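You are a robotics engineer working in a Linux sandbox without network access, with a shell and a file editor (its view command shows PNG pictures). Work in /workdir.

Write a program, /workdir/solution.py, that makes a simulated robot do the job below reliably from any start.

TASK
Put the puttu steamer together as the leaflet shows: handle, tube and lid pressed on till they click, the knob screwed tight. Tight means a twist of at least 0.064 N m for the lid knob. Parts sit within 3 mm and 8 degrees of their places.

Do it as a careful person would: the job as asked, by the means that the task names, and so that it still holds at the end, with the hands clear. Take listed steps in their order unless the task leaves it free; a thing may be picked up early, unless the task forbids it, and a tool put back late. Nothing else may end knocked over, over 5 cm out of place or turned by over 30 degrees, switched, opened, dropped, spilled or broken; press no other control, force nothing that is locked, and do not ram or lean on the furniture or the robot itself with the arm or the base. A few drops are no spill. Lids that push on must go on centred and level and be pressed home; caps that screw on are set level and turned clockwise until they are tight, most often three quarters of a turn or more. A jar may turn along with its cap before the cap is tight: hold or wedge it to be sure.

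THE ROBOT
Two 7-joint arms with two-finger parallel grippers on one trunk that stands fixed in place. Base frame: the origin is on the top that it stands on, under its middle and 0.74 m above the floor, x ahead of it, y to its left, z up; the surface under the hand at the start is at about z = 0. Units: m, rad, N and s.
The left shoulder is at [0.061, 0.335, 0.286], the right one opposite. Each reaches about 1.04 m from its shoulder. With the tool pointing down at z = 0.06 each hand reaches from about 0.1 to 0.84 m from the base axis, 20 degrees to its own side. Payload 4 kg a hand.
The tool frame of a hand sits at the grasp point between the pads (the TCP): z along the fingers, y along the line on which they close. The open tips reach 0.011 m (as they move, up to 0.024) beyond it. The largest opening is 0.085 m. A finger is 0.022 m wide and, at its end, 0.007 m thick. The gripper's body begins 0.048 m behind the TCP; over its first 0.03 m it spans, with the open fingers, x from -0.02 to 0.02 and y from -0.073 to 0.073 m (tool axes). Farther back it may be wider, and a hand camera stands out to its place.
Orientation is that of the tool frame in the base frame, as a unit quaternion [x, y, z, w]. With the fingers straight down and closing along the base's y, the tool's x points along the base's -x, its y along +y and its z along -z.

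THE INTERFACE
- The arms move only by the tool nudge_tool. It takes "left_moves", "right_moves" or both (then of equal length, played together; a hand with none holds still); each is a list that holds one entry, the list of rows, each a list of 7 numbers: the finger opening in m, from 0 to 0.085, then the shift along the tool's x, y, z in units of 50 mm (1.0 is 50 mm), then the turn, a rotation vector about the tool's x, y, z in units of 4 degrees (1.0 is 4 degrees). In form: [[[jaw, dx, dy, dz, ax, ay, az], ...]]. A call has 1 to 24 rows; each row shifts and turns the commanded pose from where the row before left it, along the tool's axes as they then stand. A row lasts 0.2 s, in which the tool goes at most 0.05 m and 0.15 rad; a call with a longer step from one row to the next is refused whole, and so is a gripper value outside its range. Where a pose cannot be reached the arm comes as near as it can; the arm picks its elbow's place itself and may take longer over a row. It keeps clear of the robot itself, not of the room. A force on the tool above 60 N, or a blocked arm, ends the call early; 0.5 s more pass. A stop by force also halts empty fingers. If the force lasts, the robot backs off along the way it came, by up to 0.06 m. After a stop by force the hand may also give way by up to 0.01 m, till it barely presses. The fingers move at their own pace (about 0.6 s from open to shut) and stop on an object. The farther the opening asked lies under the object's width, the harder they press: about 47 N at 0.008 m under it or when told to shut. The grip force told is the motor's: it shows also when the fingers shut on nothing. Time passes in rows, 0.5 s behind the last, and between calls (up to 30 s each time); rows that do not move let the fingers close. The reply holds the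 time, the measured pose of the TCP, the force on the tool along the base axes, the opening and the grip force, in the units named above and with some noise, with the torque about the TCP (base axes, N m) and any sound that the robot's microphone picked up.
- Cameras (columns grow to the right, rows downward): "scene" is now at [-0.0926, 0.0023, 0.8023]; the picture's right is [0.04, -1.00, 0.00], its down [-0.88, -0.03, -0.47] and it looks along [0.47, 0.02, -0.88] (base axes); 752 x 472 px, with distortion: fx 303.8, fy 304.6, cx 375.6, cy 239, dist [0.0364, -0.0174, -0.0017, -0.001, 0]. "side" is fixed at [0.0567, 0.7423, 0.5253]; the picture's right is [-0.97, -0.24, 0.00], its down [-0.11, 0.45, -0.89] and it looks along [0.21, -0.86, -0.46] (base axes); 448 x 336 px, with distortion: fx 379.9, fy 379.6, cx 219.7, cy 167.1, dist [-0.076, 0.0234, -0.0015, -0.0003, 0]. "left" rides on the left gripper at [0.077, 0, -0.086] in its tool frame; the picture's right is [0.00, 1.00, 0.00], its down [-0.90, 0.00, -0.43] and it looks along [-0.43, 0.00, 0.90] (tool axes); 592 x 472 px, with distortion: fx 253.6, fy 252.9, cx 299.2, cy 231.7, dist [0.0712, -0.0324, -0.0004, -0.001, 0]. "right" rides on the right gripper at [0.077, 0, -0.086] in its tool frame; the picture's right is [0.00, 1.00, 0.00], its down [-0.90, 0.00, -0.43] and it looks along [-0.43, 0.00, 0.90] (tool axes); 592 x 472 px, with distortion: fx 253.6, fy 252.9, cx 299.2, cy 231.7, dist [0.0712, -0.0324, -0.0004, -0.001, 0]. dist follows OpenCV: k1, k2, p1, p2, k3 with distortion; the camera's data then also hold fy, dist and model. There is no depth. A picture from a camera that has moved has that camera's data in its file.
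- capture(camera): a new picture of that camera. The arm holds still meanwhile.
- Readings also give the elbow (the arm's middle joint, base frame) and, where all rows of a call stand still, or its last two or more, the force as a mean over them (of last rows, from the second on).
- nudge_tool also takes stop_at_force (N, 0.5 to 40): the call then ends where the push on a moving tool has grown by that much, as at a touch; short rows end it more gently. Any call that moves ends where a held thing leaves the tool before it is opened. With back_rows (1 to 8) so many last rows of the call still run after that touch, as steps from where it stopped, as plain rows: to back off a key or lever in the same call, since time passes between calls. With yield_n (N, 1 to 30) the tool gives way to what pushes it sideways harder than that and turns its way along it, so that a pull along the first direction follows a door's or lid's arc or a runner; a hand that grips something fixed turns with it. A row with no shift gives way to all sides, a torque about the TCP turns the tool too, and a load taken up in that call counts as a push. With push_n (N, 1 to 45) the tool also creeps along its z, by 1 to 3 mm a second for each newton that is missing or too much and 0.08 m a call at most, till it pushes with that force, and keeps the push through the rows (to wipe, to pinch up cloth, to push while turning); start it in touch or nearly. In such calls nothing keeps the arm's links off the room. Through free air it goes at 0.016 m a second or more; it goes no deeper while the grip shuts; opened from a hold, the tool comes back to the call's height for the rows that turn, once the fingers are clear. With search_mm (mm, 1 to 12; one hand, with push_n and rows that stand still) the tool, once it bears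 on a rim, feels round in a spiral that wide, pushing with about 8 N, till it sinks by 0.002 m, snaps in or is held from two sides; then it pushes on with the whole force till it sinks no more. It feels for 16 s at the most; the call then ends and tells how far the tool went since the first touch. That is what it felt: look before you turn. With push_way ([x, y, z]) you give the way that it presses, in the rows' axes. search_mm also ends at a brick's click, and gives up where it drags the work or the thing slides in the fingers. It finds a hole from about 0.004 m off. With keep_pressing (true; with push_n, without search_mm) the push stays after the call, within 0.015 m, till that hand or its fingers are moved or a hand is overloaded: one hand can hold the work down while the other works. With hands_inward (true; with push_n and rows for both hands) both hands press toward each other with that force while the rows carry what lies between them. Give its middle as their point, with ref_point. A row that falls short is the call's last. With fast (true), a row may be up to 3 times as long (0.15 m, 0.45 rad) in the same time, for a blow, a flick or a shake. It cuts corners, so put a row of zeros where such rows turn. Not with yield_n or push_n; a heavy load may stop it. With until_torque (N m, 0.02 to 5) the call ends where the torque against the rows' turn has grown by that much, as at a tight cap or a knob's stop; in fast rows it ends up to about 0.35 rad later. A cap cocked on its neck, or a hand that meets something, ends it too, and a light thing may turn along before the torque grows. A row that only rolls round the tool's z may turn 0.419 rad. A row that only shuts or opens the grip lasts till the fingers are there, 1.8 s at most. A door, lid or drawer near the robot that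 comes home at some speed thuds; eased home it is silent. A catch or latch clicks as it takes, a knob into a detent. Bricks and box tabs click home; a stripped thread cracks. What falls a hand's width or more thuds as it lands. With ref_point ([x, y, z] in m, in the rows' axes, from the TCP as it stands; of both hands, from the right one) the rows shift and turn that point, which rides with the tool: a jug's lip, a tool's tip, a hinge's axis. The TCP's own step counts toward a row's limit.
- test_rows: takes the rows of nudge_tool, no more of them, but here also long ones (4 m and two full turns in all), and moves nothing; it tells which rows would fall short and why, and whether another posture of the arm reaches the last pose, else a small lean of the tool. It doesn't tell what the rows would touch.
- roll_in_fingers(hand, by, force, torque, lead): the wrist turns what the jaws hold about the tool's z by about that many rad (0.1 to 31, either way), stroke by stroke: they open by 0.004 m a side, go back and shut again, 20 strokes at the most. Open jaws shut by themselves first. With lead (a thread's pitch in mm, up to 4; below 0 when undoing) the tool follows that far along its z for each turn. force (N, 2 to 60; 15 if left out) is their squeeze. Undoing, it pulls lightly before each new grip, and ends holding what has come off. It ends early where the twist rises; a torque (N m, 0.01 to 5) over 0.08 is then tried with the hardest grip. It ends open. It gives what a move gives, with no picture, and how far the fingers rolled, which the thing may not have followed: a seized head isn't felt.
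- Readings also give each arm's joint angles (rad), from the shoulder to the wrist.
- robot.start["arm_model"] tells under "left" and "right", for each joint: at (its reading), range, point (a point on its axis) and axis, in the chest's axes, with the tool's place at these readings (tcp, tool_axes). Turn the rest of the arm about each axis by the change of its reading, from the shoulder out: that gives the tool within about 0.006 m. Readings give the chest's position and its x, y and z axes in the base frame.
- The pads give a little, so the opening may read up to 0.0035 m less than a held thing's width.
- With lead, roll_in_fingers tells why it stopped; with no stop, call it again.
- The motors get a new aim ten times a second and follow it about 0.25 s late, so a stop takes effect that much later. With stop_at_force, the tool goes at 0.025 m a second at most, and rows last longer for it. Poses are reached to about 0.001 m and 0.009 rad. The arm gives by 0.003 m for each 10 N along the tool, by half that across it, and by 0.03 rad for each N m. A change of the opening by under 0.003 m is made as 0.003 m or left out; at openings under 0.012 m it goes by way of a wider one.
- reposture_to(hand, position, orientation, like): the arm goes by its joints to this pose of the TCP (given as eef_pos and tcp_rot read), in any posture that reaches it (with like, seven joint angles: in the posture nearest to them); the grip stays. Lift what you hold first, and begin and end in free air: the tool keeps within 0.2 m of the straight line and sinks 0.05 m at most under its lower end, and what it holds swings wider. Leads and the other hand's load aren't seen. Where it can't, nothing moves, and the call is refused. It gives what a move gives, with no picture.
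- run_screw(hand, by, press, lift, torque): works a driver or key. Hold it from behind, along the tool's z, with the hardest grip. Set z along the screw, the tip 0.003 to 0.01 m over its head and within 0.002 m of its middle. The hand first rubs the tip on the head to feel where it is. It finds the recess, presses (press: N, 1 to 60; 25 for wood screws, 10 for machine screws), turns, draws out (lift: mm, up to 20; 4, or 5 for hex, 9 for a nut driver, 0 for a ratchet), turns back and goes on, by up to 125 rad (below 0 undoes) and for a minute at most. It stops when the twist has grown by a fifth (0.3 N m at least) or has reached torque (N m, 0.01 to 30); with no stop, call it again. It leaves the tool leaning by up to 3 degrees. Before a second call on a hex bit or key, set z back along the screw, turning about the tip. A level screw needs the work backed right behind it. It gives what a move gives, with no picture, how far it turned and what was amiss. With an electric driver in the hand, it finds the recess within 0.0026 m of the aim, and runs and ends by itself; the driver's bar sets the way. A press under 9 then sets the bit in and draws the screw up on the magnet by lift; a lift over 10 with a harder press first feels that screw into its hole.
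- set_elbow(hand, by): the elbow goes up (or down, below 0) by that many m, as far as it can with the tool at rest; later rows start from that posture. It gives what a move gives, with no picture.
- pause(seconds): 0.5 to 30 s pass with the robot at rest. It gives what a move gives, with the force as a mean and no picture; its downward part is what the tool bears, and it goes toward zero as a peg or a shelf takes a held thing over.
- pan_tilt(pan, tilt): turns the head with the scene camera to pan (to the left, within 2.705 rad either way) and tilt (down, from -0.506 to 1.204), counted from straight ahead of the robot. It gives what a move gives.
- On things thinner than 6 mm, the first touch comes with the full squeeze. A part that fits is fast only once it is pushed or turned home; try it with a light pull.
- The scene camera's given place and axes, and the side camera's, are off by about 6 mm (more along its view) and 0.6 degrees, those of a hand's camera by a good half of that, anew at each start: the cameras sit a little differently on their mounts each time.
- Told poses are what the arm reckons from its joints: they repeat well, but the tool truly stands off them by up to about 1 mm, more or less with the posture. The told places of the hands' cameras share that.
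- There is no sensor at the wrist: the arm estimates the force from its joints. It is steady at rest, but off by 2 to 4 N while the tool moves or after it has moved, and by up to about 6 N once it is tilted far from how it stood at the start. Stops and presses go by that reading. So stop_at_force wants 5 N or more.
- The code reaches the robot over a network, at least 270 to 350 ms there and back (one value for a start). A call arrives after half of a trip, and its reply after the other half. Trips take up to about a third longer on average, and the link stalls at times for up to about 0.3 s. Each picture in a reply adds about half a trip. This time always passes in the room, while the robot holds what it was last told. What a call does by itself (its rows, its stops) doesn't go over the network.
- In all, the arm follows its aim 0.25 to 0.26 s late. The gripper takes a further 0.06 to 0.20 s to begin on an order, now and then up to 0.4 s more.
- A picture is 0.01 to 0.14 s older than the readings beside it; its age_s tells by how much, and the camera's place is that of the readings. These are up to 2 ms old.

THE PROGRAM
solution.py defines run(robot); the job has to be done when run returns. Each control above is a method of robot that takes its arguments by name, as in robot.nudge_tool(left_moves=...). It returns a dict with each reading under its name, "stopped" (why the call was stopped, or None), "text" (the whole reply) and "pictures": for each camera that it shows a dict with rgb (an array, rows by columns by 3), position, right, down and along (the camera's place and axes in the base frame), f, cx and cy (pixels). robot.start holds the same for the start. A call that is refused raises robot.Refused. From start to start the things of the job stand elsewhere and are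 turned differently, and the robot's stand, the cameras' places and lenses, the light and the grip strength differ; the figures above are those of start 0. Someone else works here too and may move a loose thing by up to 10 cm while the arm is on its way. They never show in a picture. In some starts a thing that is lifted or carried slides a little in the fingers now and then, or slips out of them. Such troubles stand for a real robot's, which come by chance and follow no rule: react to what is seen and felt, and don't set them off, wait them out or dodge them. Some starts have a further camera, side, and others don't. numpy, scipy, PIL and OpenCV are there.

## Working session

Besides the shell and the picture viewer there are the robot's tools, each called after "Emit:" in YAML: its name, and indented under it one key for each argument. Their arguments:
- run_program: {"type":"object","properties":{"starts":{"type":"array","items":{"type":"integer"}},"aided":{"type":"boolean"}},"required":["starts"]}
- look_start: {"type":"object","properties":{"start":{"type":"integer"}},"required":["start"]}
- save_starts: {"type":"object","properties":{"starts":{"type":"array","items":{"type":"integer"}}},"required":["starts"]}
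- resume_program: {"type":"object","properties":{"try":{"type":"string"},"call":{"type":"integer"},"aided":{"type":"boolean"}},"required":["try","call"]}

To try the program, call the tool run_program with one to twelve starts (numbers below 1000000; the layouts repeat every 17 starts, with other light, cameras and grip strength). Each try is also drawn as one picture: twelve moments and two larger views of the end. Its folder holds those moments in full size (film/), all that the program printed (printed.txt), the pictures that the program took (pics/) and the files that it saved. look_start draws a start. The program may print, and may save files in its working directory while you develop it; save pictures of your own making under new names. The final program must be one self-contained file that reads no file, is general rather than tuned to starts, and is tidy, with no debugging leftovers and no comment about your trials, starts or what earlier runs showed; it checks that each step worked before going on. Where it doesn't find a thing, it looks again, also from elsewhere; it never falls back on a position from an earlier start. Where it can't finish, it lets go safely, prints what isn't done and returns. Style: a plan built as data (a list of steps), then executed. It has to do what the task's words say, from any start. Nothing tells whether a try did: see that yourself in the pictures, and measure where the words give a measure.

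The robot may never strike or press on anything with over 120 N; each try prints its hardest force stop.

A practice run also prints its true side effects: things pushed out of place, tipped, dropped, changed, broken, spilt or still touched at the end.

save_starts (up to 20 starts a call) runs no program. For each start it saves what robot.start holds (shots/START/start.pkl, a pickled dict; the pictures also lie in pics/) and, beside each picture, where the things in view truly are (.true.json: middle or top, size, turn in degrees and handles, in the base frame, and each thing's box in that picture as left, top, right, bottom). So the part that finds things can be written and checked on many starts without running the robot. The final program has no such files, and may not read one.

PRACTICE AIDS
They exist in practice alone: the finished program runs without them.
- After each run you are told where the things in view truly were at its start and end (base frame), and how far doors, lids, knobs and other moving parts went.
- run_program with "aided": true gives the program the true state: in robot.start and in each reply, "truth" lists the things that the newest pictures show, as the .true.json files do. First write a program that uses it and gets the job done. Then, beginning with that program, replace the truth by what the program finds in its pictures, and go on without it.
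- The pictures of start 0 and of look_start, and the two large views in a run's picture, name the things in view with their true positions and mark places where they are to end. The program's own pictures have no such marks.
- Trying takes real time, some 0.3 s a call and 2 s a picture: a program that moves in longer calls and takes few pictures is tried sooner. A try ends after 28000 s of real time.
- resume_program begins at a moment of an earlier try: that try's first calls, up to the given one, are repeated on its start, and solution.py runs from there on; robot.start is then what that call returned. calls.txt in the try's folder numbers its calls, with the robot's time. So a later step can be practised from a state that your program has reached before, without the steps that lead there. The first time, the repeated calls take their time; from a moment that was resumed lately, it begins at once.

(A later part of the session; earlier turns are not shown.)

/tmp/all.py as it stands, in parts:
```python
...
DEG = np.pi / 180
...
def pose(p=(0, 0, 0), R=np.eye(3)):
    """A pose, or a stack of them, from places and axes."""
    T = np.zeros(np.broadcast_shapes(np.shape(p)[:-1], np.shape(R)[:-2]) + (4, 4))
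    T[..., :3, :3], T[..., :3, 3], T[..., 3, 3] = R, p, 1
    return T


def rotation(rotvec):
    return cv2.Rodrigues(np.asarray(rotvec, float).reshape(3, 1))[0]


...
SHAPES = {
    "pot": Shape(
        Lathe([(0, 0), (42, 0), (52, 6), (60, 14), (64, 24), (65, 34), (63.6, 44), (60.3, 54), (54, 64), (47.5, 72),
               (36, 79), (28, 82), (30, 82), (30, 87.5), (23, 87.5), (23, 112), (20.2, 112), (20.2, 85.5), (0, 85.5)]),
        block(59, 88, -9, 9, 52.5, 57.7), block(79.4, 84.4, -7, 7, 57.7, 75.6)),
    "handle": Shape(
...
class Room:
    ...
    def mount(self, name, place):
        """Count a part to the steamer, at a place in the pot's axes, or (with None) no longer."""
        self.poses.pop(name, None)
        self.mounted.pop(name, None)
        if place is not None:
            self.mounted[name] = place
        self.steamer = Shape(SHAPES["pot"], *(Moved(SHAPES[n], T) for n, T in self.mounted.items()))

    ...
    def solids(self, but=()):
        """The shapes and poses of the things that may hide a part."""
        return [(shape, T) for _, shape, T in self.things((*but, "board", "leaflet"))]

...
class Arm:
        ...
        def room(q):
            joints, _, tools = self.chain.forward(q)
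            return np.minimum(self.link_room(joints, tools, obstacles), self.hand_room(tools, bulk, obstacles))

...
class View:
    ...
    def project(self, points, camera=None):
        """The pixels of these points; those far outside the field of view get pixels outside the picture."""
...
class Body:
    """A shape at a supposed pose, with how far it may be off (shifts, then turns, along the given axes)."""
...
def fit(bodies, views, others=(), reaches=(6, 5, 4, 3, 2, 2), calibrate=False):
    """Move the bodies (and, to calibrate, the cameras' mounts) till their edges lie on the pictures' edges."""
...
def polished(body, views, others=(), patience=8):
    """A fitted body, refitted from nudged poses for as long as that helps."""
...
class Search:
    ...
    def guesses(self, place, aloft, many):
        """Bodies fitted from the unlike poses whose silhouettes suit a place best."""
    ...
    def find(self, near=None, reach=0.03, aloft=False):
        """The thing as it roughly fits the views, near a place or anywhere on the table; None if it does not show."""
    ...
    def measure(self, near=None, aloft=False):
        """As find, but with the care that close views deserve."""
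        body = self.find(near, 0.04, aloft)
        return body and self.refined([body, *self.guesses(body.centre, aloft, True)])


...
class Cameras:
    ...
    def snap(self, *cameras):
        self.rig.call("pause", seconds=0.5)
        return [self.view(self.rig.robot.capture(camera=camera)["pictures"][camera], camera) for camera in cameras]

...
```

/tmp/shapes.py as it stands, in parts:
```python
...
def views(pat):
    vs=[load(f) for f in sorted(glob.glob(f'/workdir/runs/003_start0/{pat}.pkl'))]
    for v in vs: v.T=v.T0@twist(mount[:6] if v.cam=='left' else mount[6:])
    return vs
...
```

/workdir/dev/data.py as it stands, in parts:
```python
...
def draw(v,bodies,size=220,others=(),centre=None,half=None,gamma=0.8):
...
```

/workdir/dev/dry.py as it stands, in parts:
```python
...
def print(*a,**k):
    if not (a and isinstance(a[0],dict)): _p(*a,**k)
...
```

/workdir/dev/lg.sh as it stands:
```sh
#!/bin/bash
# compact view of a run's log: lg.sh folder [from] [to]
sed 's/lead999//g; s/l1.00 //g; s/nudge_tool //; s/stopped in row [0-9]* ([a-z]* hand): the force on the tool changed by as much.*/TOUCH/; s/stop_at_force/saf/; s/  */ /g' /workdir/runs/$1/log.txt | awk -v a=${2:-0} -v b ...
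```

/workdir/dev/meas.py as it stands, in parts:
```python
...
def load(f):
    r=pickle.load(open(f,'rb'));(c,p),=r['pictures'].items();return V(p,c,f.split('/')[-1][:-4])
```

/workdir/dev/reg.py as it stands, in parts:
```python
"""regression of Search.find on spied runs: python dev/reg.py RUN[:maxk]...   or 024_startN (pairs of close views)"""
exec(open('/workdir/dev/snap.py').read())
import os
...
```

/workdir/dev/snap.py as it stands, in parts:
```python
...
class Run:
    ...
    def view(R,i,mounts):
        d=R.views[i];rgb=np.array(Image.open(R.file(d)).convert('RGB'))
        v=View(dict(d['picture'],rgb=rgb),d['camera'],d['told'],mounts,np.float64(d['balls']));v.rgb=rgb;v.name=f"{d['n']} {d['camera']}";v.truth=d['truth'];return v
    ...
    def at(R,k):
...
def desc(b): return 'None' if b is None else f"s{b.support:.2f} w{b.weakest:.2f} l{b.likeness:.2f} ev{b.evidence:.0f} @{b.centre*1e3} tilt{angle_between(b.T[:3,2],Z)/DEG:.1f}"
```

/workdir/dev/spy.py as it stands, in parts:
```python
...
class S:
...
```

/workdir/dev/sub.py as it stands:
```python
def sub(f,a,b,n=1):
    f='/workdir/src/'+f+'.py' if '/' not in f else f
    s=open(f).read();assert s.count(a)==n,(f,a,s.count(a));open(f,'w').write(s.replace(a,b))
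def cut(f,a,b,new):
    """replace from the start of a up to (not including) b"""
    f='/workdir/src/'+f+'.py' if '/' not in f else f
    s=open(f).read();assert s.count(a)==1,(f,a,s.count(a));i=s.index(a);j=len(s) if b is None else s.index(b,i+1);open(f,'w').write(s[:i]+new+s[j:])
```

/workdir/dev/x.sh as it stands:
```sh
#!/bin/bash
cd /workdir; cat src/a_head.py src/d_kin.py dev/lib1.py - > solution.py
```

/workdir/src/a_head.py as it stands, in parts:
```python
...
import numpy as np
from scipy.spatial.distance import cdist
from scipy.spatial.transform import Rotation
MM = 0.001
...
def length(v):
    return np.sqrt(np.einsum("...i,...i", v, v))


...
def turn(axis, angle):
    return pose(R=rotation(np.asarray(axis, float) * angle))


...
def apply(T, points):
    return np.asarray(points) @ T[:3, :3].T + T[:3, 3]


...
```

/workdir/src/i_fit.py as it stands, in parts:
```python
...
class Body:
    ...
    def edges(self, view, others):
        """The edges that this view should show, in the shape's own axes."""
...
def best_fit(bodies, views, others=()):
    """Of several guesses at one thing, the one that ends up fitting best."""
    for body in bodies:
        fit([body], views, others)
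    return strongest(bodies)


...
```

View /tmp/o.png

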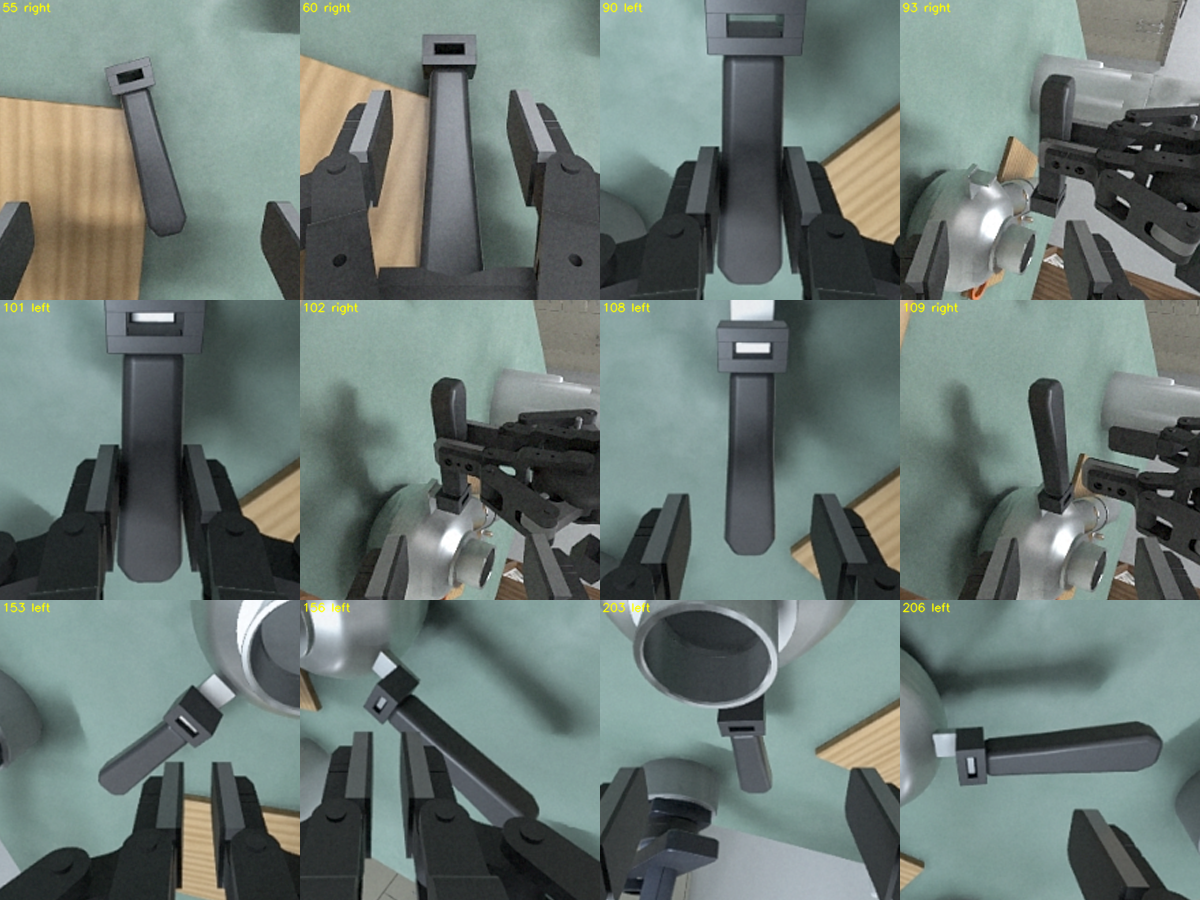

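```bash
cd /workdir; W=200 dev/lg.sh 032_start31 40 62; cat src/i_fit.py src/j_search.py
```

```text
 46 86 meas #7 pot 8 -> pot s0.35 w0.26 l0.57 ev549 @[289.5 99. 56. ] e[1.5 1. ] yaw-0.1
 46 86 . pot s0.48 w0.43 l0.57 ev2049 @[287.7 97.6 56.3] e[-0.2 -0.4] yaw-0.2 9
 46 86 meas #8 pot 8 -> pot s0.48 w0.45 ev2010 @[287.7 97.6 56.3] e[-0.2 -0.4] yaw-0.2
 46 86 . pot s0.48 w0.45 ev2084 @[287.7 97.5 56.4] e[-0.2 -0.5] yaw-0.1 9
 46 86 mounts ('scene', array([ 5.3, -0.1, -7.7, -0. , 0.6, -0.1])) ('left', array([-2.5, 3.1, 2.3, 0. , 0.4, -0.1])) ('right', array([-2. , 2.6, -9.7, 0.4, 0. , 0.2]))
 46 86 find #12 leaflet 9 -> leaflet s0.58 w0.56 l0.69 ev190 @[579.2 -47.7 132.6] 
 46 86 find #13 tube 9 -> tube s0.49 w0.36 l0.66 ev1056 @[242.7 298.6 37.3] e[-0.3 0.6 -0.7] tilt 91.6/91.0
 46 86 find #14 ring 9 -> ring s0.66 w0.62 l0.71 ev620 @[390.9 276.8 13.8] e[-0.1 0.8 -1.2] tilt 0.6/0.0
 46 86 find #15 sleeve 9 -> sleeve s0.55 w0.53 l0.73 ev235 @[338.7 -88.7 38.7] e[-0.3 -1.7 -0.3] tilt 0.5/0.0
 46 86 find #16 handle 9 -> handle s0.40 w0.13 l0.63 ev217 @[176.8 -91. 17.9] e[ 2.8 -4. -3.1] tilt 0.7/0.0
 46 86 find #17 disc 9 -> disc s0.51 w0.43 l0.62 ev119 @[286.5 419.5 22.1] e[ 0.5 1.5 -0.9] tilt 2.6/0.0
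 46 86 find #18 lid 9 -> lid s0.45 w0.40 l0.53 ev75 @[ 306.5 -259.5 20.9] e[-0.5 -1.5 0.9] tilt 19.4/20.0
 46 86 find #19 knob 9 -> knob s0.46 w0.43 l0.54 ev64 @[ 346.3 -334.1 11.1] e[-0.7 -2.1 -0.9] tilt 62.7/63.0
 46 86 ===== make room for the handle cpu57
 46 86 turn 0
 46 86 ===== set the handle on its tab cpu57
 46 86 locate handle cpu57
 50 123 meas #20 handle 1 -> handle s0.62 w0.62 l0.52 ev218 lead38 @[172.5 -90.2 18.6] e[-1.5 -3.2 -2.4] tilt 1.2/0.0
 55 134 meas #21 handle 2 -> handle s0.59 w0.52 l0.58 ev404 lead48 @[173.5 -87.6 18.9] e[-0.5 -0.6 -2.1] tilt 177.1/0.0
 55 134 meas #22 sleeve 2 -> sleeve s0.58 w0.58 l0.59 ev105 @[340.2 -87.6 39.6] e[ 1.2 -0.6 0.6] tilt 0.3/0.0
 60 145 confirm #24 handle cpu62
 60 145 . handle s0.61 w0.51 ev627 @[173.9 -87.4 18.9] e[-0.1 -0.4 -2.1] tilt 177.1/0.0 3
 62 149 > right {'saf': 9} z 28.4 F [-1.2 0.4 -0.9] w 46.0 {}


# ---------------------------------------------------------------- fitting shapes to the edges in pictures

LOOSE = np.array([0.02] * 3 + [0.4] * 3)
UPRIGHT = np.array([0.02, 0.02, 0.2 * MM, 0.1 * DEG, 0.1 * DEG, 0.4])
SLIDING = np.array([0.02, 0.02, 0.02, 0.1 * DEG, 0.1 * DEG, 0.4])
UNMOVED = np.array([2 * MM, 2 * MM, 0.2 * MM, 0.1 * DEG, 0.1 * DEG, 0.2 * DEG])
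GRIPPED = np.array([4 * MM, 0.3 * MM, 4 * MM, 0.2 * DEG, 8 * DEG, 0.3 * DEG])
SHAKE = np.array([0.4 * MM] * 3 + [0.1 * DEG] * 3)
MOUNTING = np.array([4 * MM] * 3 + [0.6 * DEG] * 3)

Edges = namedtuple("Edges", "points ways spacing")
Trace = namedtuple("Trace", "points slopes misses clarity")


class Body:
    """A shape at a supposed pose, with how far it may be off (shifts, then turns, along the given axes)."""

    def __init__(self, shape, T, spread=LOOSE, axes=np.eye(3)):
        self.shape, self.T, self.spread, self.axes = shape, T, spread, axes
        self.moved = np.zeros(6)
        self.evidence, self.support, self.weakest, self.likeness, self.lead = 0.0, 0.0, 0.0, 1.0, np.inf

    centre = property(lambda self: apply(self.T, self.shape.centre))
    likely = property(lambda self: self.support > 0.22 and self.likeness > 0.25)
    steady = property(lambda self: self.likely and self.weakest > 0.17)
    plain = property(lambda self: self.support > 0.3 and self.weakest > 0.18 and self.likeness > 0.25)
    sure = property(lambda self: self.plain and self.support > 0.4)

    def shift(self, step):
        middle = pose(self.centre, self.axes)
        self.T = middle @ twist(step) @ inverse(middle) @ self.T
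        self.moved = self.moved + step

    def edges(self, view, others):
        """The edges that this view should show, in the shape's own axes."""
        eye = apply(inverse(self.T), view.eye)
        pixel = length(eye - self.shape.centre) / view.focal[0]
        pitch = MM * 1.5 ** np.ceil(np.log(max(2.5 * pixel, self.shape.radius / 40) / MM) / np.log(1.5))
        points, ways, normals = self.shape.edges(eye, pitch)
        keep = np.flatnonzero(~self.shape.hides(points + 0.5 * MM * normals, eye))
        keep = keep[view.shows(apply(self.T, points[keep]))]
        for shape, T in others:
            back = inverse(T)
            keep = keep[~shape.hides(apply(back @ self.T, points[keep] + 0.7 * MM * normals[keep]), apply(back, view.eye))]
        return Edges(points[keep], ways[keep], pitch / pixel)


def trace(view, camera, T, edges, reach):
    """Pair each edge point with an edge of the picture within reach (pixels), measured across it."""
    points, ways = apply(T, edges.points), edges.ways @ T[:3, :3].T
    pixels = view.project(points, camera)
    along = view.project(points + 0.1 * MM * ways, camera) - pixels
    across = unit(along[:, ::-1] * (-1, 1))
    slopes = np.column_stack([np.sum((view.project(points + 0.1 * MM * axis, camera) - pixels) * across, 1)
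                              for axis in np.eye(3)]) / (0.1 * MM)
    steps = np.arange(-reach - 1, reach + 1.1, 0.5)
    line = pixels[:, None] + across[:, None] * steps[:, None]
    colours = sum(view.sample(view.image, line + k * unit(along)[:, None], cv2.INTER_CUBIC, cv2.BORDER_REPLICATE)
                  for k in (-1, 0, 1)) / 3
    change = length(colours[:, 2:] - colours[:, :-2]) / view.contrast
    before, here, after = change[:, :-2], change[:, 1:-1], change[:, 2:]
    peaks = (here >= before) & (here > after) & (here > 0.25)
    merit = peaks * np.sqrt(np.minimum(here, 3)) * np.exp(-2 * (steps[2:-2] / reach) ** 2)
    best = np.arange(len(points)), merit.argmax(1)
    a, b, c = before[best], here[best], after[best]
    misses = steps[2:-2][best[1]] + 0.25 * (a - c) / np.minimum(a - 2 * b + c, -1e-6)
    seen_side_on = np.minimum(length(along) / (0.1 * MM) / np.maximum(length(slopes), 1e-6), 1)
    return Trace(points, slopes, misses * peaks[best], np.minimum(b, 1) * peaks[best] * seen_side_on)


def leverage(t, centre, axes):
    """How far the traced points cross their edges for shifts along these axes and turns about the centre."""
    return np.c_[t.slopes @ axes, np.cross(t.points - centre, t.slopes) @ axes]


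def fit(bodies, views, others=(), reaches=(6, 5, 4, 3, 2, 2), calibrate=False):
    """Move the bodies (and, to calibrate, the cameras' mounts) till their edges lie on the pictures' edges."""
    cameras = sorted({view.camera for view in views}) if calibrate else []
    first_shake, first_mount = len(bodies), len(bodies) + len(views)
    spread = np.array([body.spread for body in bodies] + [SHAKE] * len(views) + [MOUNTING] * len(cameras))
    shakes, pairs = np.zeros((len(views), 6)), list(itertools.product(range(len(bodies)), range(len(views))))
    for turn_number, reach in enumerate(reaches):
        if turn_number % 3 == 0:
            edges = {(i, j): bodies[i].edges(views[j], [*others, *((b.shape, b.T) for b in bodies if b is not bodies[i])])
                     for i, j in pairs}
            edges = {pair: found for pair, found in edges.items() if len(found.points)}
        if not edges:
            return
        traces, rows = [], []
        for (i, j), found in edges.items():
            camera = views[j].pose @ twist(shakes[j])
            traces.append(t := trace(views[j], camera, bodies[i].T, found, reach))
            rows.append(J := np.zeros((len(t.points), len(spread), 6)))
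            J[:, i] = leverage(t, bodies[i].centre, bodies[i].axes)
            J[:, first_shake + j] = -leverage(t, camera[:3, 3], camera[:3, :3])
            if calibrate:
                J[:, first_mount + cameras.index(views[j].camera)] = J[:, first_shake + j]
        J = np.vstack(rows).reshape(-1, spread.size) * spread.ravel()
        misses, clarity = (np.concatenate([getattr(t, name) for t in traces]) for name in ("misses", "clarity"))
        mounts = [untwist(views[0].mounts[camera]) for camera in cameras]
        so_far = (np.vstack([*(body.moved for body in bodies), *shakes, *mounts]) / spread).ravel()
        step = np.zeros(spread.size)
        for width in np.geomspace(reach, max(reach / 4, 0.5), 5):
            weights = clarity / (1 + ((misses - J @ step) / width) ** 2) ** 2
            stiffness = (J.T * weights) @ J + np.eye(spread.size)
            step = np.linalg.solve(stiffness, J.T @ (weights * misses) - so_far)
        hits = clarity * np.exp(-((misses - J @ step) / 0.7) ** 2)
        step = step.reshape(-1, 6) * spread
        for body, d in zip(bodies, step):
            body.shift(d)
        shakes += step[first_shake:first_mount]
        for camera, d in zip(cameras, step[first_mount:]):
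            views[0].mounts[camera] = views[0].mounts[camera] @ twist(d)
    hits = dict(zip(edges, np.split(hits, np.cumsum([len(t.points) for t in traces]))))
    for i, body in enumerate(bodies):
        mine = [(hits[i, j], edges[i, j].spacing) for j in range(len(views)) if (i, j) in edges]
        body.support = sum(h.sum() for h, _ in mine) / max(sum(len(h) for h, _ in mine), 20)
        body.weakest = min((h.mean() for h, _ in mine if len(h) > 25), default=body.support)
        body.evidence = sum((h - 0.3).sum() * spacing for h, spacing in mine)


def strongest(bodies):
    return max(bodies, key=lambda body: body.evidence)


def best_fit(bodies, views, others=()):
    """Of several guesses at one thing, the one that ends up fitting best."""
    for body in bodies:
        fit([body], views, others)
    return strongest(bodies)


def polished(body, views, others=(), patience=8):
    """A fitted body, refitted from nudged poses for as long as that helps."""
    nudge = np.minimum(body.spread, 2.5 * MM * np.repeat([1, 1.5 / body.shape.radius], 3))
    dice, idle = np.random.default_rng(0), 0
    while idle < patience:
        trial = copy.copy(body)
        trial.shift(dice.normal(0, nudge))
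        fit([trial], views, others)
        idle = 0 if trial.evidence > body.evidence + 3 + 0.02 * abs(body.evidence) else idle + 1
        body = strongest([body, trial])
    return body


# ---------------------------------------------------------------- finding things in pictures

def measure_table(room, view):
    """Set the table's bounds from where its green ends in the scene camera's picture."""
    xs, ys = np.arange(0, 1.0, 5 * MM), np.arange(-1.1, 1.1, 5 * MM)
    grid = np.stack([*np.meshgrid(xs, ys, indexing="ij"), np.zeros((len(xs), len(ys)))], -1)
    green = np.uint8(view.sample(view.finishes["table"] * view.unmasked, view.project(grid)) > 0.5)
    _, labels, sizes, _ = cv2.connectedComponentsWithStats(cv2.morphologyEx(green, cv2.MORPH_OPEN, np.ones((5, 5))))
    green = (labels > 0) & (sizes[labels, cv2.CC_STAT_AREA] > 400)
    if green.sum() < 8000:
        raise Trouble("the table does not show")
    room.back = xs[green.sum(1) > 25].max() - 0.01
    room.right, room.left = ys[green.sum(0) > 12][[0, -1]] + (0.01, -0.01)


def rivals(name, other):
    """Whether two things can look alike in colour."""
    return any({FINISHES[name], FINISHES[other]} <= alike for alike in ({"steel", "black"}, {"orange", "brown"}))


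class Window:
    """A square of one view around a place, facing the camera, to be compared with a shape's silhouettes."""

    CELLS = 15

    def __init__(self, view, layer, centre, radius, reach):
        self.eye, self.cell = view.eye, radius / self.CELLS
        self.axes, self.depth = frame(centre - self.eye, view.pose[:3, 0]), length(centre - self.eye)
        self.inner = int(self.CELLS / np.sqrt(max(1 - (radius / self.depth) ** 2, 0.3))) + 4
        self.slide = int(1.2 * reach / self.cell) + 3
        steps = (np.arange(4 * (self.inner + self.slide) + 2) / 2 - 0.25 - self.inner - self.slide) * self.cell
        plane = centre + np.stack(np.meshgrid(steps, steps), -1) @ self.axes[:, :2].T
        fine = view.sample(layer, view.project(plane))
        self.vote, self.say = cv2.split(cv2.resize(fine, None, fx=0.5, fy=0.5, interpolation=cv2.INTER_AREA))
        self.weight = min(1, radius * view.focal[0] / self.depth / 20)

    def cells(self, points):
        p = (points - self.eye) @ self.axes
        return p[..., :2] * (self.depth / self.cell) / np.maximum(p[..., 2:], 0.01)

    def compare(self, skin, centre, places):
        """The vote for the shape with this skin if moved from the centre to each place, and how much of it shows."""
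        side = 2 * self.inner + 1
        dots = np.clip(np.round(self.cells(skin + centre) - self.cells(centre) + self.inner), 0, side - 1).astype(int)
        inside = np.zeros((side, side), np.float32)
        inside[dots[:, 1], dots[:, 0]] = 1
        inside = cv2.morphologyEx(inside, cv2.MORPH_CLOSE, np.ones((3, 3)))
        halo = cv2.dilate(inside, cv2.getStructuringElement(cv2.MORPH_ELLIPSE, (7, 7))) - inside
        inside, halo = inside / inside.sum(), 0.8 * halo / max(halo.sum(), 1)
        maps = np.dstack([cv2.matchTemplate(self.vote, inside - halo, cv2.TM_CCORR),
                          cv2.matchTemplate(self.say, inside, cv2.TM_CCORR)])
        return self.weight * View.sample(maps, self.cells(places) + self.slide)


class Search:
    """The search for one thing in some views: by its colour, then by its silhouette, then by its edges."""

    def __init__(self, room, name, views, shunned=()):
        self.room, self.name, self.views, self.shape = room, name, views, room.shape(name)
        self.shunned = np.reshape(shunned, (-1, 3))
        self.known = room.things(but=(name, "board") if name != "board" else ())
        self.others, self.spread = room.solids(but=(name,)), UPRIGHT if name in STANDING else LOOSE
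        self.layers = [self.clues(view) for view in views]

    def clues(self, view):
        """Two layers: where the view shows the thing's colour, and where it can tell."""
        usable = view.unmasked * view.within(*(self.room.bounds + [(0.1, 0.02), (-0.02, -0.02)]))
        for other, shape, T in self.known:
            if other in STANDING or self.name == "board" or rivals(self.name, other):
                usable = usable * (1 - view.cover(shape, T))
        parts = [self.name, *(self.room.mounted if self.name == "pot" else ())]
        return np.dstack([usable * np.max([view.finishes[FINISHES[part]] for part in parts], 0), usable])

    def vacant(self, places):
        """Which places neither other things nor earlier misses rule out."""
        free = (length(places[..., None, :2] - self.shunned[:, :2]) > 0.02).all(-1)
        for _, shape, T in () if self.name == "board" else self.known:
            free &= shape.distance(apply(inverse(T), places)) > 9 * MM
        return free

    def spots(self, height, count=5):
        """The places at this height over the table where most of the thing's colour shows."""
        cell, size = 4 * MM, self.shape.radius
        axes = [np.arange(low, high, cell) for low, high in self.room.bounds.T]
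        grid = np.stack(np.meshgrid(*axes, [height], indexing="ij"), -1)[:, :, 0]
        vote, say = np.moveaxis(sum(view.sample(layer, view.project(grid))
                                    for view, layer in zip(self.views, self.layers)), -1, 0)
        share = cv2.GaussianBlur(vote / (say + 0.5), (0, 0), 0.5 * size / cell)
        found = []
        while len(found) < count and share.max() > 0.03:
            found.append(grid[np.unravel_index(share.argmax(), share.shape)])
            share[length(grid - found[-1]) < max(1.5 * size, 0.04)] = 0
        return found

    def mirrors(self, T):
        return self.name == "tube" and abs(T[2, 2]) > 0.9

    def poses(self, centre, reach, aloft=False):
        """(Score, pose) for each way of lying at its best place near the centre, the best first."""
        shape = self.shape
        windows = [Window(view, layer, centre, shape.radius, reach) for view, layer in zip(self.views, self.layers)]
        windows = [window for window in windows if window.say.mean() > 0.05]
        steps = np.arange(-reach, reach + 1e-6, max(shape.radius / Window.CELLS / 1.5, reach / 20))
        lifts = steps[::3] if aloft else (0,) if self.name in STANDING else (0, 5 * MM, 10 * MM)
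        offsets = np.stack(np.meshgrid(steps, steps, lifts, indexing="ij"), -1).reshape(len(steps), -1, 3)
        vacant = aloft or self.vacant(centre + offsets)
        points, found = shape.skin(round(shape.radius / 11, 4)) - shape.centre, []
        for R in WAYS_TO_LIE[self.name] if windows else ():
            skin = points @ R.T
            rest = centre if aloft else np.r_[centre[:2], -skin[:, 2].min()]
            if self.mirrors(R):
                skin = MOUTH - shape.centre
            vote, say = np.moveaxis(sum(window.compare(skin, rest, rest + offsets) for window in windows), -1, 0)
            score = vacant * vote / (say + 0.3 * max(window.weight for window in windows))
            best = np.unravel_index(score.argmax(), score.shape)
            found.append((score[best], pose(rest + offsets[best] - R @ shape.centre, R)))
        return sorted(found, key=lambda pair: -pair[0])

    def guesses(self, place, aloft, many):
        """Bodies fitted from the unlike poses whose silhouettes suit a place best."""
        count, apart = ((36, 5) if self.name == "pot" else (10, 12)) if many else (3, 30)
        options, chosen = self.poses(place, 0.25 * self.shape.radius, aloft), []
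        for score, T in options:
            if len(chosen) < count and score > max(0.12, options[0][0] - 0.2) and all(
                    swerve(self.name, T, other) > apart * DEG for _, other in chosen):
                chosen.append((score, T))
        return [self.fitted(T, score) for score, T in chosen]

    def fitted(self, T, likeness):
        """A body fitted from this pose, at first without tilting it."""
        body = Body(self.shape, T, np.minimum(self.spread, SLIDING))
        fit([body], self.views, self.others, (7, 5, 4))
        body.spread, body.likeness = self.spread, 0.4 if self.mirrors(T) else likeness
        fit([body], self.views, self.others, (4, 3, 2, 2))
        return body

    def refined(self, bodies):
        """The best of these bodies and of its turned-over twins after polishing, with its lead over unlike ones."""
        bodies = sorted(bodies, key=lambda body: -body.evidence)[:3]
        bodies = [polished(body, self.views, self.others, 3) for body in bodies]
        best, middle = strongest(bodies), pose(self.shape.points.mean(0))
        for roll in (90, 180, 270) if self.name == "handle" else () if self.name in ("pot", *EITHER_WAY) else (180,):
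            twin = self.fitted(best.T @ middle @ turn(X, roll * DEG) @ inverse(middle), best.likeness)
            bodies.append(polished(twin, self.views, self.others, 3))
        best = polished(strongest(bodies), self.views, self.others)
        best.lead = min((best.evidence - body.evidence for body in bodies
                         if swerve(self.name, body.T, best.T) > 25 * DEG), default=np.inf)
        return best

    def find(self, near=None, reach=0.03, aloft=False):
        """The thing as it roughly fits the views, near a place or anywhere on the table; None if it does not show."""
        reach, bodies = max(reach, 0.6 * self.shape.radius), []
        heights = [min(self.shape.centre[2], 0.05) + 8 * MM] + [MOUTH[0, 2]] * (self.name == "tube")
        for places in map(self.spots, heights) if near is None else [[near]]:
            rough = [found[0] for place in places if (found := self.poses(place, reach, aloft))]
            rough.sort(key=lambda pair: -pair[0])
            bodies += [strongest(guesses) for score, T in rough[:3] if score > rough[0][0] - 0.15
                       and (guesses := self.guesses(apply(T, self.shape.centre), aloft, False))]
        if near is not None and self.name in self.room.poses and (known := self.fitted(self.room.poses[self.name], 1)).sure:
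            bodies = [strongest([known, *bodies])]
        return max(bodies, key=lambda body: body.support + body.likeness, default=None)

    def measure(self, near=None, aloft=False):
        """As find, but with the care that close views deserve."""
        body = self.find(near, 0.04, aloft)
        return body and self.refined([body, *self.guesses(body.centre, aloft, True)])
```

```bash
cd /workdir; cat > /tmp/a.py <<'E'
exec(open('/workdir/dev/snap.py').read())
R=Run('032_start31')
j,s,a=R.at(21);S=j.search
t=s['truth']['handle'];Rz=rotation(Z*t['yaw']*DEG)
T=pose(np.array(t['centre'])-Rz@SHAPES['handle'].centre,Rz)
b=Body(SHAPES['handle'],T);fit([b],S.views,S.others,(3,2,2));print('from truth',desc(b))
b=polished(b,S.views,S.others);print('pol',desc(b))
m=S.measure(*a,**s['kw']);print(desc(m),m.lead)
f=S.find(a[0],0.04);print('find',desc(f))
gs=S.guesses(f.centre,False,True)
for g in gs: print(' ',desc(g))
ims=[draw(v,[x],420,S.others) for x in (b,m) for v in S.views]
Image.fromarray(np.vstack([np.hstack(ims[:2]),np.hstack(ims[2:])])).save('/tmp/o.png')
E
export OMP_NUM_THREADS=1 OPENBLAS_NUM_THREADS=1; python /tmp/a.py
```

```text
from truth s0.57 w0.55 l1.00 ev362 @[174.06 -87.7   21.29] tilt0.9
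pol s0.57 w0.55 l1.00 ev362 @[174.06 -87.7   21.29] tilt0.9
s0.59 w0.52 l0.58 ev404 @[173.54 -87.6   18.91] tilt177.1 47.95945733071801
find s0.50 w0.44 l1.00 ev272 @[174.21 -88.66  20.59] tilt0.8
  s0.38 w0.37 l0.61 ev113 @[175.18 -89.02  19.95] tilt90.3
  s0.32 w0.30 l0.60 ev25 @[169.42 -84.94  20.3 ] tilt90.4
  s0.44 w0.42 l0.60 ev184 @[173.41 -84.2   19.91] tilt90.7
  s0.56 w0.54 l0.59 ev356 @[174.04 -87.72  21.25] tilt1.0
  s0.31 w0.29 l0.59 ev10 @[171.71 -90.43  21.56] tilt90.0
  s0.59 w0.52 l0.58 ev404 @[173.54 -87.6   18.91] tilt177.1
  s0.26 w0.25 l0.57 ev-53 @[170.18 -88.29  23.66] tilt2.8
  s0.27 w0.26 l0.57 ev-44 @[173.03 -85.78  21.11] tilt178.9
  s0.26 w0.24 l0.50 ev-55 @[173.97 -85.84  19.69] tilt91.2
  s0.26 w0.24 l0.48 ev-58 @[170.54 -89.61  24.43] tilt1.3
```

View /tmp/o.png

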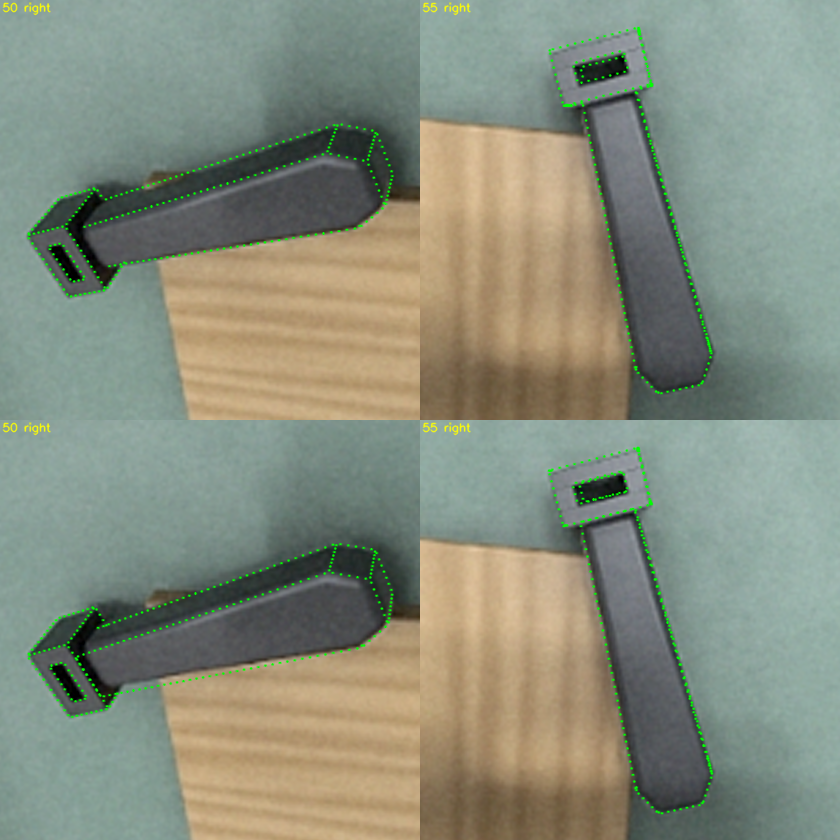

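```bash
cd /workdir; cat dev/reg.py | head -40; echo; cat dev/reg2.py | head -40; python - <<'E'
import json,glob
for n in range(17):
    t=json.load(open(glob.glob(f'/workdir/shots/{n}/pics/*scene*.true.json')[0]))
    t=t if isinstance(t,list) else t.get('things',t)
    print(n,[(x['name'].split()[-1],x.get('tilt')) for x in t if x.get('tilt') or 'handle' in x['name']])
E
```

```text
"""regression of Search.find on spied runs: python dev/reg.py RUN[:maxk]...   or 024_startN (pairs of close views)"""
exec(open('/workdir/dev/snap.py').read())
import os
def truth_fit(room,name,t,views):
    if name=='pot': gs=[pot_truth(t)]
    else:
        gs=truth_guesses(name,t)
        if name=='handle' and t['tilt']>60: gs=[pose(np.array(t['centre'])-R@SHAPES[name].centre,R) for R in [rotation(Z*(t['yaw']+y)*DEG)@rotation(X*r*DEG) for r in (90,180,270) for y in (0,90,180,270)]]
    bs=[Body(room.shape(name),T,UPRIGHT if name in STANDING else LOOSE) for T in gs]
    o=room.solids(but=(name,))
    for b in bs: fit([b],views,o,(3,2,2))
    return polished(max(bs,key=lambda b:b.evidence),views,o,4)
def d2(b): return 'None' if b is None else f"s{b.support:.2f} l{b.likeness:.2f} ev{b.evidence:.0f} t{angle_between(b.T[:3,2],Z)/DEG:.0f}"
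bad=n=T0=0
def check(tag,search,args,kw,t):
    global bad,n,T0
    name,views=search.name,search.views
    if os.environ.get('ONLY') and name not in os.environ['ONLY'].split(): return
    if min(length(v.eye-t['centre']) for v in views)>float(os.environ.get('FAR',0.33)) or not any(v.shows(np.array([t['centre']]))[0] for v in views): return
    t0=time.time();b=search.measure(*args[:1],**{k:v for k,v in kw.items() if k=='aloft'});dt=time.time()-t0;T0+=dt
    tb=truth_fit(search.room,name,t,views)
    ok=b is not None and length(b.centre-tb.centre)<(1.5 if len(views)>1 else 3)*MM and swerve(name,b.T,tb.T)<5*DEG
    n+=1;bad+=not ok
    if not ok or os.environ.get('ALL'): print(tag,name,len(views),'OK ' if ok else 'BAD',d2(b),'' if b is None else f'{(b.centre-tb.centre)*1e3} sw{swerve(name,b.T,tb.T)/DEG:.0f}','| true',d2(tb),f'{dt:.1f}s',flush=True)
for f in sys.argv[1:]:
    f,_,top=f.partition(':')
    if f.startswith('024'):
        d=calibrated('/workdir/runs/'+f);room=d.room;room.poses['pot']=d.pot;vs=d.tagged('scene')[-1:]+d.tagged('pot')
        measure_table(room,vs[0]);d.eyes.update(vs,('leaflet',));d.eyes.find_boards(vs);d.eyes.update(vs,THINGS[2:])
        for name in SEATS:
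            views=d.tagged(name)
            if not views or name not in views[-1].truth: continue
            t=views[-1].truth[name];room.poses.pop(name,None)
            for vv in (views,views[-1:]): check(f[4:],Search(room,name,vv),[np.array(t['centre'])+(0.008,-0.006,0.003),0.04],{},t)
        continue
    R=Run(f)
    for k,s in enumerate(R.snaps[:int(top or 9999)]):
        if s['what'] not in('find','measure') or s['extra'][0] in('board','leaflet') or s['extra'][0] not in s['truth']: continue
        j,s,args=R.at(k)
        if not os.environ.get("KNOWN"): j.room.poses.pop(s["extra"][0],None)

"""global identification from the calibration views"""
exec(open('/workdir/dev/snap.py').read())
for f in sys.argv[1:]:
    d=calibrated('/workdir/runs/024_start'+f);room=d.room;room.poses['pot']=d.pot;vs=d.tagged('scene')[-1:]+d.tagged('pot')
    t0=time.time();measure_table(room,vs[0]);d.eyes.update(vs,('leaflet',));d.eyes.find_boards(vs);d.eyes.update(vs,THINGS[2:])
    tr={}
    for v in d.views[:12][::-1]+d.views[12:]: tr={**v.truth,**tr}
    tr.update(vs[0].truth);out=[]
    for n in SEATS:
        if n not in room.poses: out.append(n+':none');continue
        e=length(room.centre(n)-tr[n]['centre'])*1e3
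        if e>8: out.append(f"{n}:{e:.0f}(at {min(tr,key=lambda o:length(room.centre(n)-tr[o]['centre']))})")
    print(f,*out,f'{time.time()-t0:.0f}s',flush=True)
0 [('tube', 91), ('handle', 0)]
1 [('sleeve', 11), ('tube', 91), ('knob', 180), ('handle', 0)]
2 [('sleeve', 15), ('tube', 97), ('handle', 0)]
3 [('tube', 91), ('handle', 0)]
4 [('disc', 30), ('tube', 98), ('lid', 20), ('handle', 10)]
5 [('ring', 18), ('tube', 97), ('lid', 16), ('handle', 0)]
6 [('ring', 18), ('tube', 92), ('knob', 4), ('handle', 0)]
7 [('tube', 91), ('lid', 18), ('handle', 11)]
8 [('ring', 18), ('tube', 91), ('lid', 15), ('knob', 180), ('handle', 0)]
9 [('tube', 90), ('handle', 0)]
10 [('sleeve', 20), ('tube', 91), ('lid', 18), ('handle', 0)]
11 [('ring', 20), ('sleeve', 17), ('tube', 91), ('knob', 4), ('handle', 0)]
12 [('disc', 25), ('tube', 98), ('handle', 0)]
13 [('ring', 19), ('tube', 82), ('handle', 0)]
14 [('tube', 91), ('lid', 20), ('knob', 63), ('handle', 0)]
15 [('sleeve', 16), ('tube', 91), ('lid', 16), ('handle', 0)]
16 [('disc', 23), ('tube', 90), ('knob', 69), ('handle', 10)]
```

```bash
cd /workdir; cp -r src /tmp/src_before_dedupe; PYTHONPATH=dev python - <<'E'
from sub import *
sub('src/a_head.py','from scipy.spatial.distance import cdist','from scipy.spatial import KDTree\nfrom scipy.spatial.distance import cdist')
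sub('src/i_fit.py','''        mine = [(hits[i, j], edges[i, j].spacing) for j in range(len(views)) if (i, j) in edges]
        body.support = sum(h.sum() for h, _ in mine) / max(sum(len(h) for h, _ in mine), 20)
        body.weakest = min((h.mean() for h, _ in mine if len(h) > 25), default=body.support)
        body.evidence = sum((h - 0.3).sum() * spacing for h, spacing in mine)
''','''        mine = [(hits[i, j], shares(views[j], body, edges[i, j])) for j in range(len(views)) if (i, j) in edges]
        body.support = sum(h.sum() for h, _ in mine) / max(sum(len(h) for h, _ in mine), 20)
        body.weakest = min((h.mean() for h, _ in mine if len(h) > 25), default=body.support)
        body.evidence = sum((h - 0.3) @ share for h, share in mine)
''')
sub('src/i_fit.py','''def leverage(''','''def shares(view, body, edges):
    """The length of picture edge that each point stands for; points that fall together share it."""
    pixels = view.project(apply(body.T, edges.points))
    if not DEDUPE[0]: return np.full(len(pixels), edges.spacing)
    return edges.spacing / KDTree(pixels).query_ball_point(pixels, DEDUPE[0] * edges.spacing, return_length=True)
DEDUPE=[0.55]


def leverage(''')
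E
cat > dev/flip.py <<'E'
exec(open('/workdir/dev/snap.py').read())
FL=pose(11*MM*Z)@turn(X,np.pi)@pose(-11*MM*Z)
FS=pose(8*MM*Z)@turn(X,np.pi)@pose(-8*MM*Z)
FT=pose(22*MM*Z)@turn(X,np.pi)@pose((0.1,0,0))
for f in sys.argv[1:]:
    R=Run(f)
    for k,s in enumerate(R.snaps):
        w=s['what'];t=s['truth'].get('handle')
        if w=='measure' and s['extra'][0]=='handle' and len(s['extra'][1][1])>1 and len(s['extra'][1][1])<5: j,s,a=R.at(k);views=j.search.views;others=j.search.others
        elif w=='gauge' and any(l and l[0]=='handle' for l in s['loads']): j,s,a=R.at(k);views=a[1];others=j.room.solids()
        elif w=='examine' and s['args'][0]=='handle': j,s,a=R.at(k);views=a[1];j.room.mount('handle',None);others=j.room.solids()
        else: continue
        if not t or t['at']<s['n']-1 or 25<t['tilt']<155: continue
        if min(length(v.eye-t['centre']) for v in views)>0.33: continue
        Rz=rotation(Z*t['yaw']*DEG)@(rotation(X*np.pi) if t['tilt']>90 else np.eye(3))
        out=[]
        DEDUPE[0]=0.55
        def best(Ts):
            bs=[Body(SHAPES['handle'],T) for T in Ts];return polished(best_fit(bs,views,others),views,others,4)
        T=pose(np.array(t['centre'])-Rz@SHAPES['handle'].centre,Rz)
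        a_=best([T@pose(SHAPES['handle'].centre)@turn(Y,d*DEG)@pose(-SHAPES['handle'].centre) for d in ({0,t['tilt'],-t['tilt']} if t['tilt']<90 else (0,3,-3))])
        b_=best([a_.T@FL,a_.T@FS,a_.T@FL@turn(Y,3.5*DEG),a_.T@FL@turn(Y,-3.5*DEG)])
        for d in (0,0.55,0.8):
            DEDUPE[0]=d;e=[]
            for b in (a_,b_):
                c=copy.copy(b);fit([c],views,others,(2,));e.append(c.evidence)
            out.append(f'{e[0]:4.0f}/{e[1]:4.0f}'+(' ' if e[0]>e[1] else '*'))
        print(f[4:],k,w,len(views),t['tilt'],*out,f's{a_.support:.2f}/{b_.support:.2f}',flush=True)
E
export OMP_NUM_THREADS=1 OPENBLAS_NUM_THREADS=1; (python dev/flip.py 032_start31 032_start40 032_start25 032_start33 032_start19 030_start1 > /tmp/f1 2>&1 &  python dev/flip.py 032_start22 032_start26 032_start28 031_start4 031_start34 030_start17 > /tmp/f2 2>&1; wait); cat /tmp/f1 /tmp/f2
```

```text
start31 21 measure 2 0  342/ 393*  298/ 313*  235/ 254* s0.56/0.59
start31 27 gauge 2 179  311/ 121   310/ 149   264/ 151  s0.51/0.38
start31 28 gauge 2 179  271/ 164   273/ 186   223/ 173  s0.49/0.41
start31 29 gauge 2 179  275/ 144   276/ 167   179/ 150  s0.51/0.41
start31 30 examine 2 177  307/ 240   294/ 237   241/ 188  s0.54/0.47
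start31 33 examine 2 177  355/ 136   321/ 138   244/ 100  s0.63/0.47
start31 38 examine 2 177  270/ 165   242/ 160   194/ 140  s0.53/0.45
start31 43 examine 2 177  202/  83   171/  94   145/ 106  s0.45/0.38
start31 48 examine 2 177  287/ 181   258/ 186   174/ 178* s0.51/0.46
start31 53 examine 2 177  335/ 160   311/ 190   277/ 215  s0.51/0.41
start31 58 examine 2 177  229/  72   206/  82   168/ 101  s0.46/0.38
start40 24 measure 2 0  423/ 343   414/ 351   372/ 290  s0.60/0.54
start40 30 gauge 2 1  252/ 159   244/ 186   247/ 189  s0.48/0.42
start40 31 gauge 2 1  305/ 186   302/ 219   287/ 218  s0.52/0.44
start40 32 gauge 2 1  307/ 112   307/ 122   296/ 139  s0.53/0.45
start40 33 examine 2 0  315/ 258   302/ 235   247/ 201  s0.52/0.47
start40 36 examine 2 0  249/ 124   215/ 139   174/ 119  s0.46/0.40
start25 24 measure 2 0  266/ 177   259/ 172   190/ 140  s0.51/0.44
start25 30 gauge 2 1  164/ 177*  173/ 171   169/ 167  s0.48/0.47
start25 31 gauge 2 1  219/ 212   206/ 206*  194/ 203* s0.53/0.51
start25 32 gauge 2 1  204/ 152   196/ 162   182/ 159  s0.52/0.48
start25 33 examine 2 0  293/ 222   277/ 172   218/ 111  s0.54/0.46
start25 36 examine 2 0  152/ 126   141/ 120    97/  79  s0.46/0.43
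start33 24 measure 2 10  328/ 180   313/ 168   247/ 146  s0.55/0.45
start33 27 gauge 2 0  173/  27   140/  34   124/  29  s0.47/0.32
start33 28 gauge 2 1  173/  91   169/ 105   154/ 102  s0.45/0.39
start33 29 gauge 2 1  120/  83   131/ 100   116/  95  s0.40/0.39
start33 30 examine 2 0  204/ 139   189/ 118   163/ 117  s0.46/0.41
start33 33 examine 2 0  200/ 101   194/  98   136/  62  s0.47/0.39
start19 27 measure 2 0  277/ 178   266/ 151   193/ 108  s0.50/0.43
start19 33 gauge 2 2  224/  90   223/ 138   213/ 144  s0.46/0.42
start19 34 gauge 2 1  247/ 251*  245/ 179   236/ 161  s0.47/0.46
start19 35 gauge 2 2  250/ 257*  250/ 168   239/ 154  s0.49/0.45
start19 36 examine 2 0  302/ 283   281/ 232   223/ 201  s0.51/0.47
start19 39 examine 2 0  260/ 150   176/  94   154/  93  s0.46/0.40
start1 21 measure 2 0  181/ 105   178/  96   139/ 106  s0.44/0.38
start1 25 gauge 2 0   76/  -8    71/ -10    53/  -5  s0.36/0.30
start1 26 gauge 2 0   48/  93*   31/  85*   40/  84* s0.35/0.37
start1 27 gauge 2 0   73/  92*   50/  92*   58/ 102* s0.37/0.36
start1 28 examine 2 0  190/ 199*  137/ 147*   79/ 111* s0.42/0.44
start1 31 examine 2 0  280/ 175   278/ 165   237/ 149  s0.49/0.43
start22 24 measure 2 0  279/ 233   241/ 168   185/ 130  s0.51/0.49
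start22 31 examine 2 0   66/  91*   67/  89*   68/  87* s0.49/0.55
start22 32 measure 2 0   66/  91*   67/  89*   68/  87* s0.49/0.55
start22 35 measure 2 0   13/ 213*   28/ 228*    0/ 206* s0.48/0.46
start22 36 measure 3 0  468/ 487*  401/ 401*  321/ 337* s0.53/0.56
start22 43 gauge 2 158 -209/-180*  -80/ -46*  -57/ -27* s0.13/0.15
start22 52 measure 2 0  288/ 239   286/ 230   206/ 180  s0.55/0.51
start22 53 measure 3 0  491/ 426   487/ 412   342/ 291  s0.57/0.53
start22 57 gauge 2 0  384/ 156   269/ 155   201/ 135  s0.55/0.39
start22 58 gauge 2 0  333/ 246   336/ 268   258/ 240  s0.53/0.47
start22 59 gauge 2 1  314/ 183   320/ 209   250/ 206  s0.50/0.42
start22 60 examine 2 0  206/ 227*  213/ 244*  206/ 246* s0.44/0.45
start22 63 examine 2 0  212/ 177   213/ 139   152/  83  s0.45/0.40
start26 27 measure 2 0  344/ 239   337/ 220   273/ 160  s0.54/0.47
start26 33 gauge 2 1  249/ 141   202/ 131   171/ 121  s0.59/0.52
start26 41 measure 2 0  277/ 172   258/ 160   189/ 120  s0.51/0.43
start26 46 gauge 2 0  180/ 108   175/ 123   167/ 126  s0.49/0.42
start26 47 gauge 2 1  181/  73   176/ 113   163/ 123  s0.49/0.39
start26 48 gauge 2 1  192/ 110   182/  81   169/  79  s0.50/0.41
start26 49 examine 2 0  275/ 205   240/ 178   198/ 159  s0.53/0.47
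start26 52 examine 2 0  234/ 156   223/ 153   147/  97  s0.49/0.42
start28 24 measure 2 0  234/ 228   239/ 219   203/ 189  s0.48/0.47
start28 29 gauge 2 7  285/ 158   286/ 143   283/ 139  s0.54/0.50
start28 30 gauge 2 1  304/ 188   315/ 164   309/ 164  s0.55/0.55
start28 31 gauge 2 1  276/ 204   284/ 183   277/ 181  s0.54/0.53
start28 32 examine 2 0  290/ 237   287/ 212   267/ 200  s0.53/0.50
start28 35 examine 2 0  178/ 153   186/ 167   163/ 159  s0.44/0.43
start4 24 measure 2 10  206/ 127   211/ 118   186/ 104  s0.45/0.38
start4 30 examine 2 10   42/  -5    44/  12    43/  13  s0.48/0.28
start4 31 measure 2 10   42/  -5    44/  12    43/  13  s0.48/0.28
start4 34 measure 2 10  173/ 126   174/ 113   141/  95  s0.43/0.40
start4 40 examine 2 0    0/   0*    0/   0*    0/   0* s0.00/0.00
start4 41 measure 2 0    0/   0*    0/   0*    0/   0* s0.00/0.00
start4 44 measure 2 0  144/ 134   151/ 130   141/ 137  s0.43/0.41
start4 51 measure 2 0  159/ 140   156/ 114   128/  95  s0.42/0.41
start4 56 gauge 2 19   65/  49   100/  91    87/  87* s0.36/0.34
start4 57 gauge 2 19   -5/  18*   15/  14    23/  16  s0.31/0.30
start4 58 gauge 2 2  151/  57   111/  62    81/  57  s0.46/0.34
start4 59 gauge 2 1  165/  83   134/  70   102/  68  s0.44/0.36
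start4 60 gauge 2 1  125/  84   108/  69    85/  60  s0.41/0.36
start4 61 examine 2 0  147/ 114   116/  88    92/  75  s0.41/0.39
start4 64 examine 2 0  163/ 117   149/ 118   115/ 113  s0.42/0.40
start34 21 measure 2 0  316/ 216   294/ 202   244/ 157  s0.56/0.46
start34 26 gauge 2 1  281/ 157   273/ 144   259/ 154  s0.54/0.42
start34 27 gauge 2 1  318/ 178   333/ 219   314/ 213  s0.55/0.45
start34 28 gauge 2 1  292/ 161   308/ 193   289/ 192  s0.52/0.44
start34 29 examine 2 0  317/ 284   325/ 267   291/ 260  s0.52/0.50
start34 32 examine 2 0  152/ 136   159/ 137   184/ 168  s0.43/0.41
start17 21 measure 2 0  369/ 227   346/ 209   291/ 165  s0.59/0.48
start17 26 gauge 2 1  330/ 262   318/ 237   304/ 236  s0.57/0.53
start17 27 gauge 2 1  350/ 240   367/ 255   353/ 251  s0.56/0.47
start17 28 gauge 2 1  351/ 110   361/ 132   351/ 148  s0.56/0.56
start17 29 examine 2 0  373/ 345   368/ 327   324/ 326* s0.56/0.55
start17 32 examine 2 0  199/ 191   185/ 178   129/  99  s0.45/0.43
```

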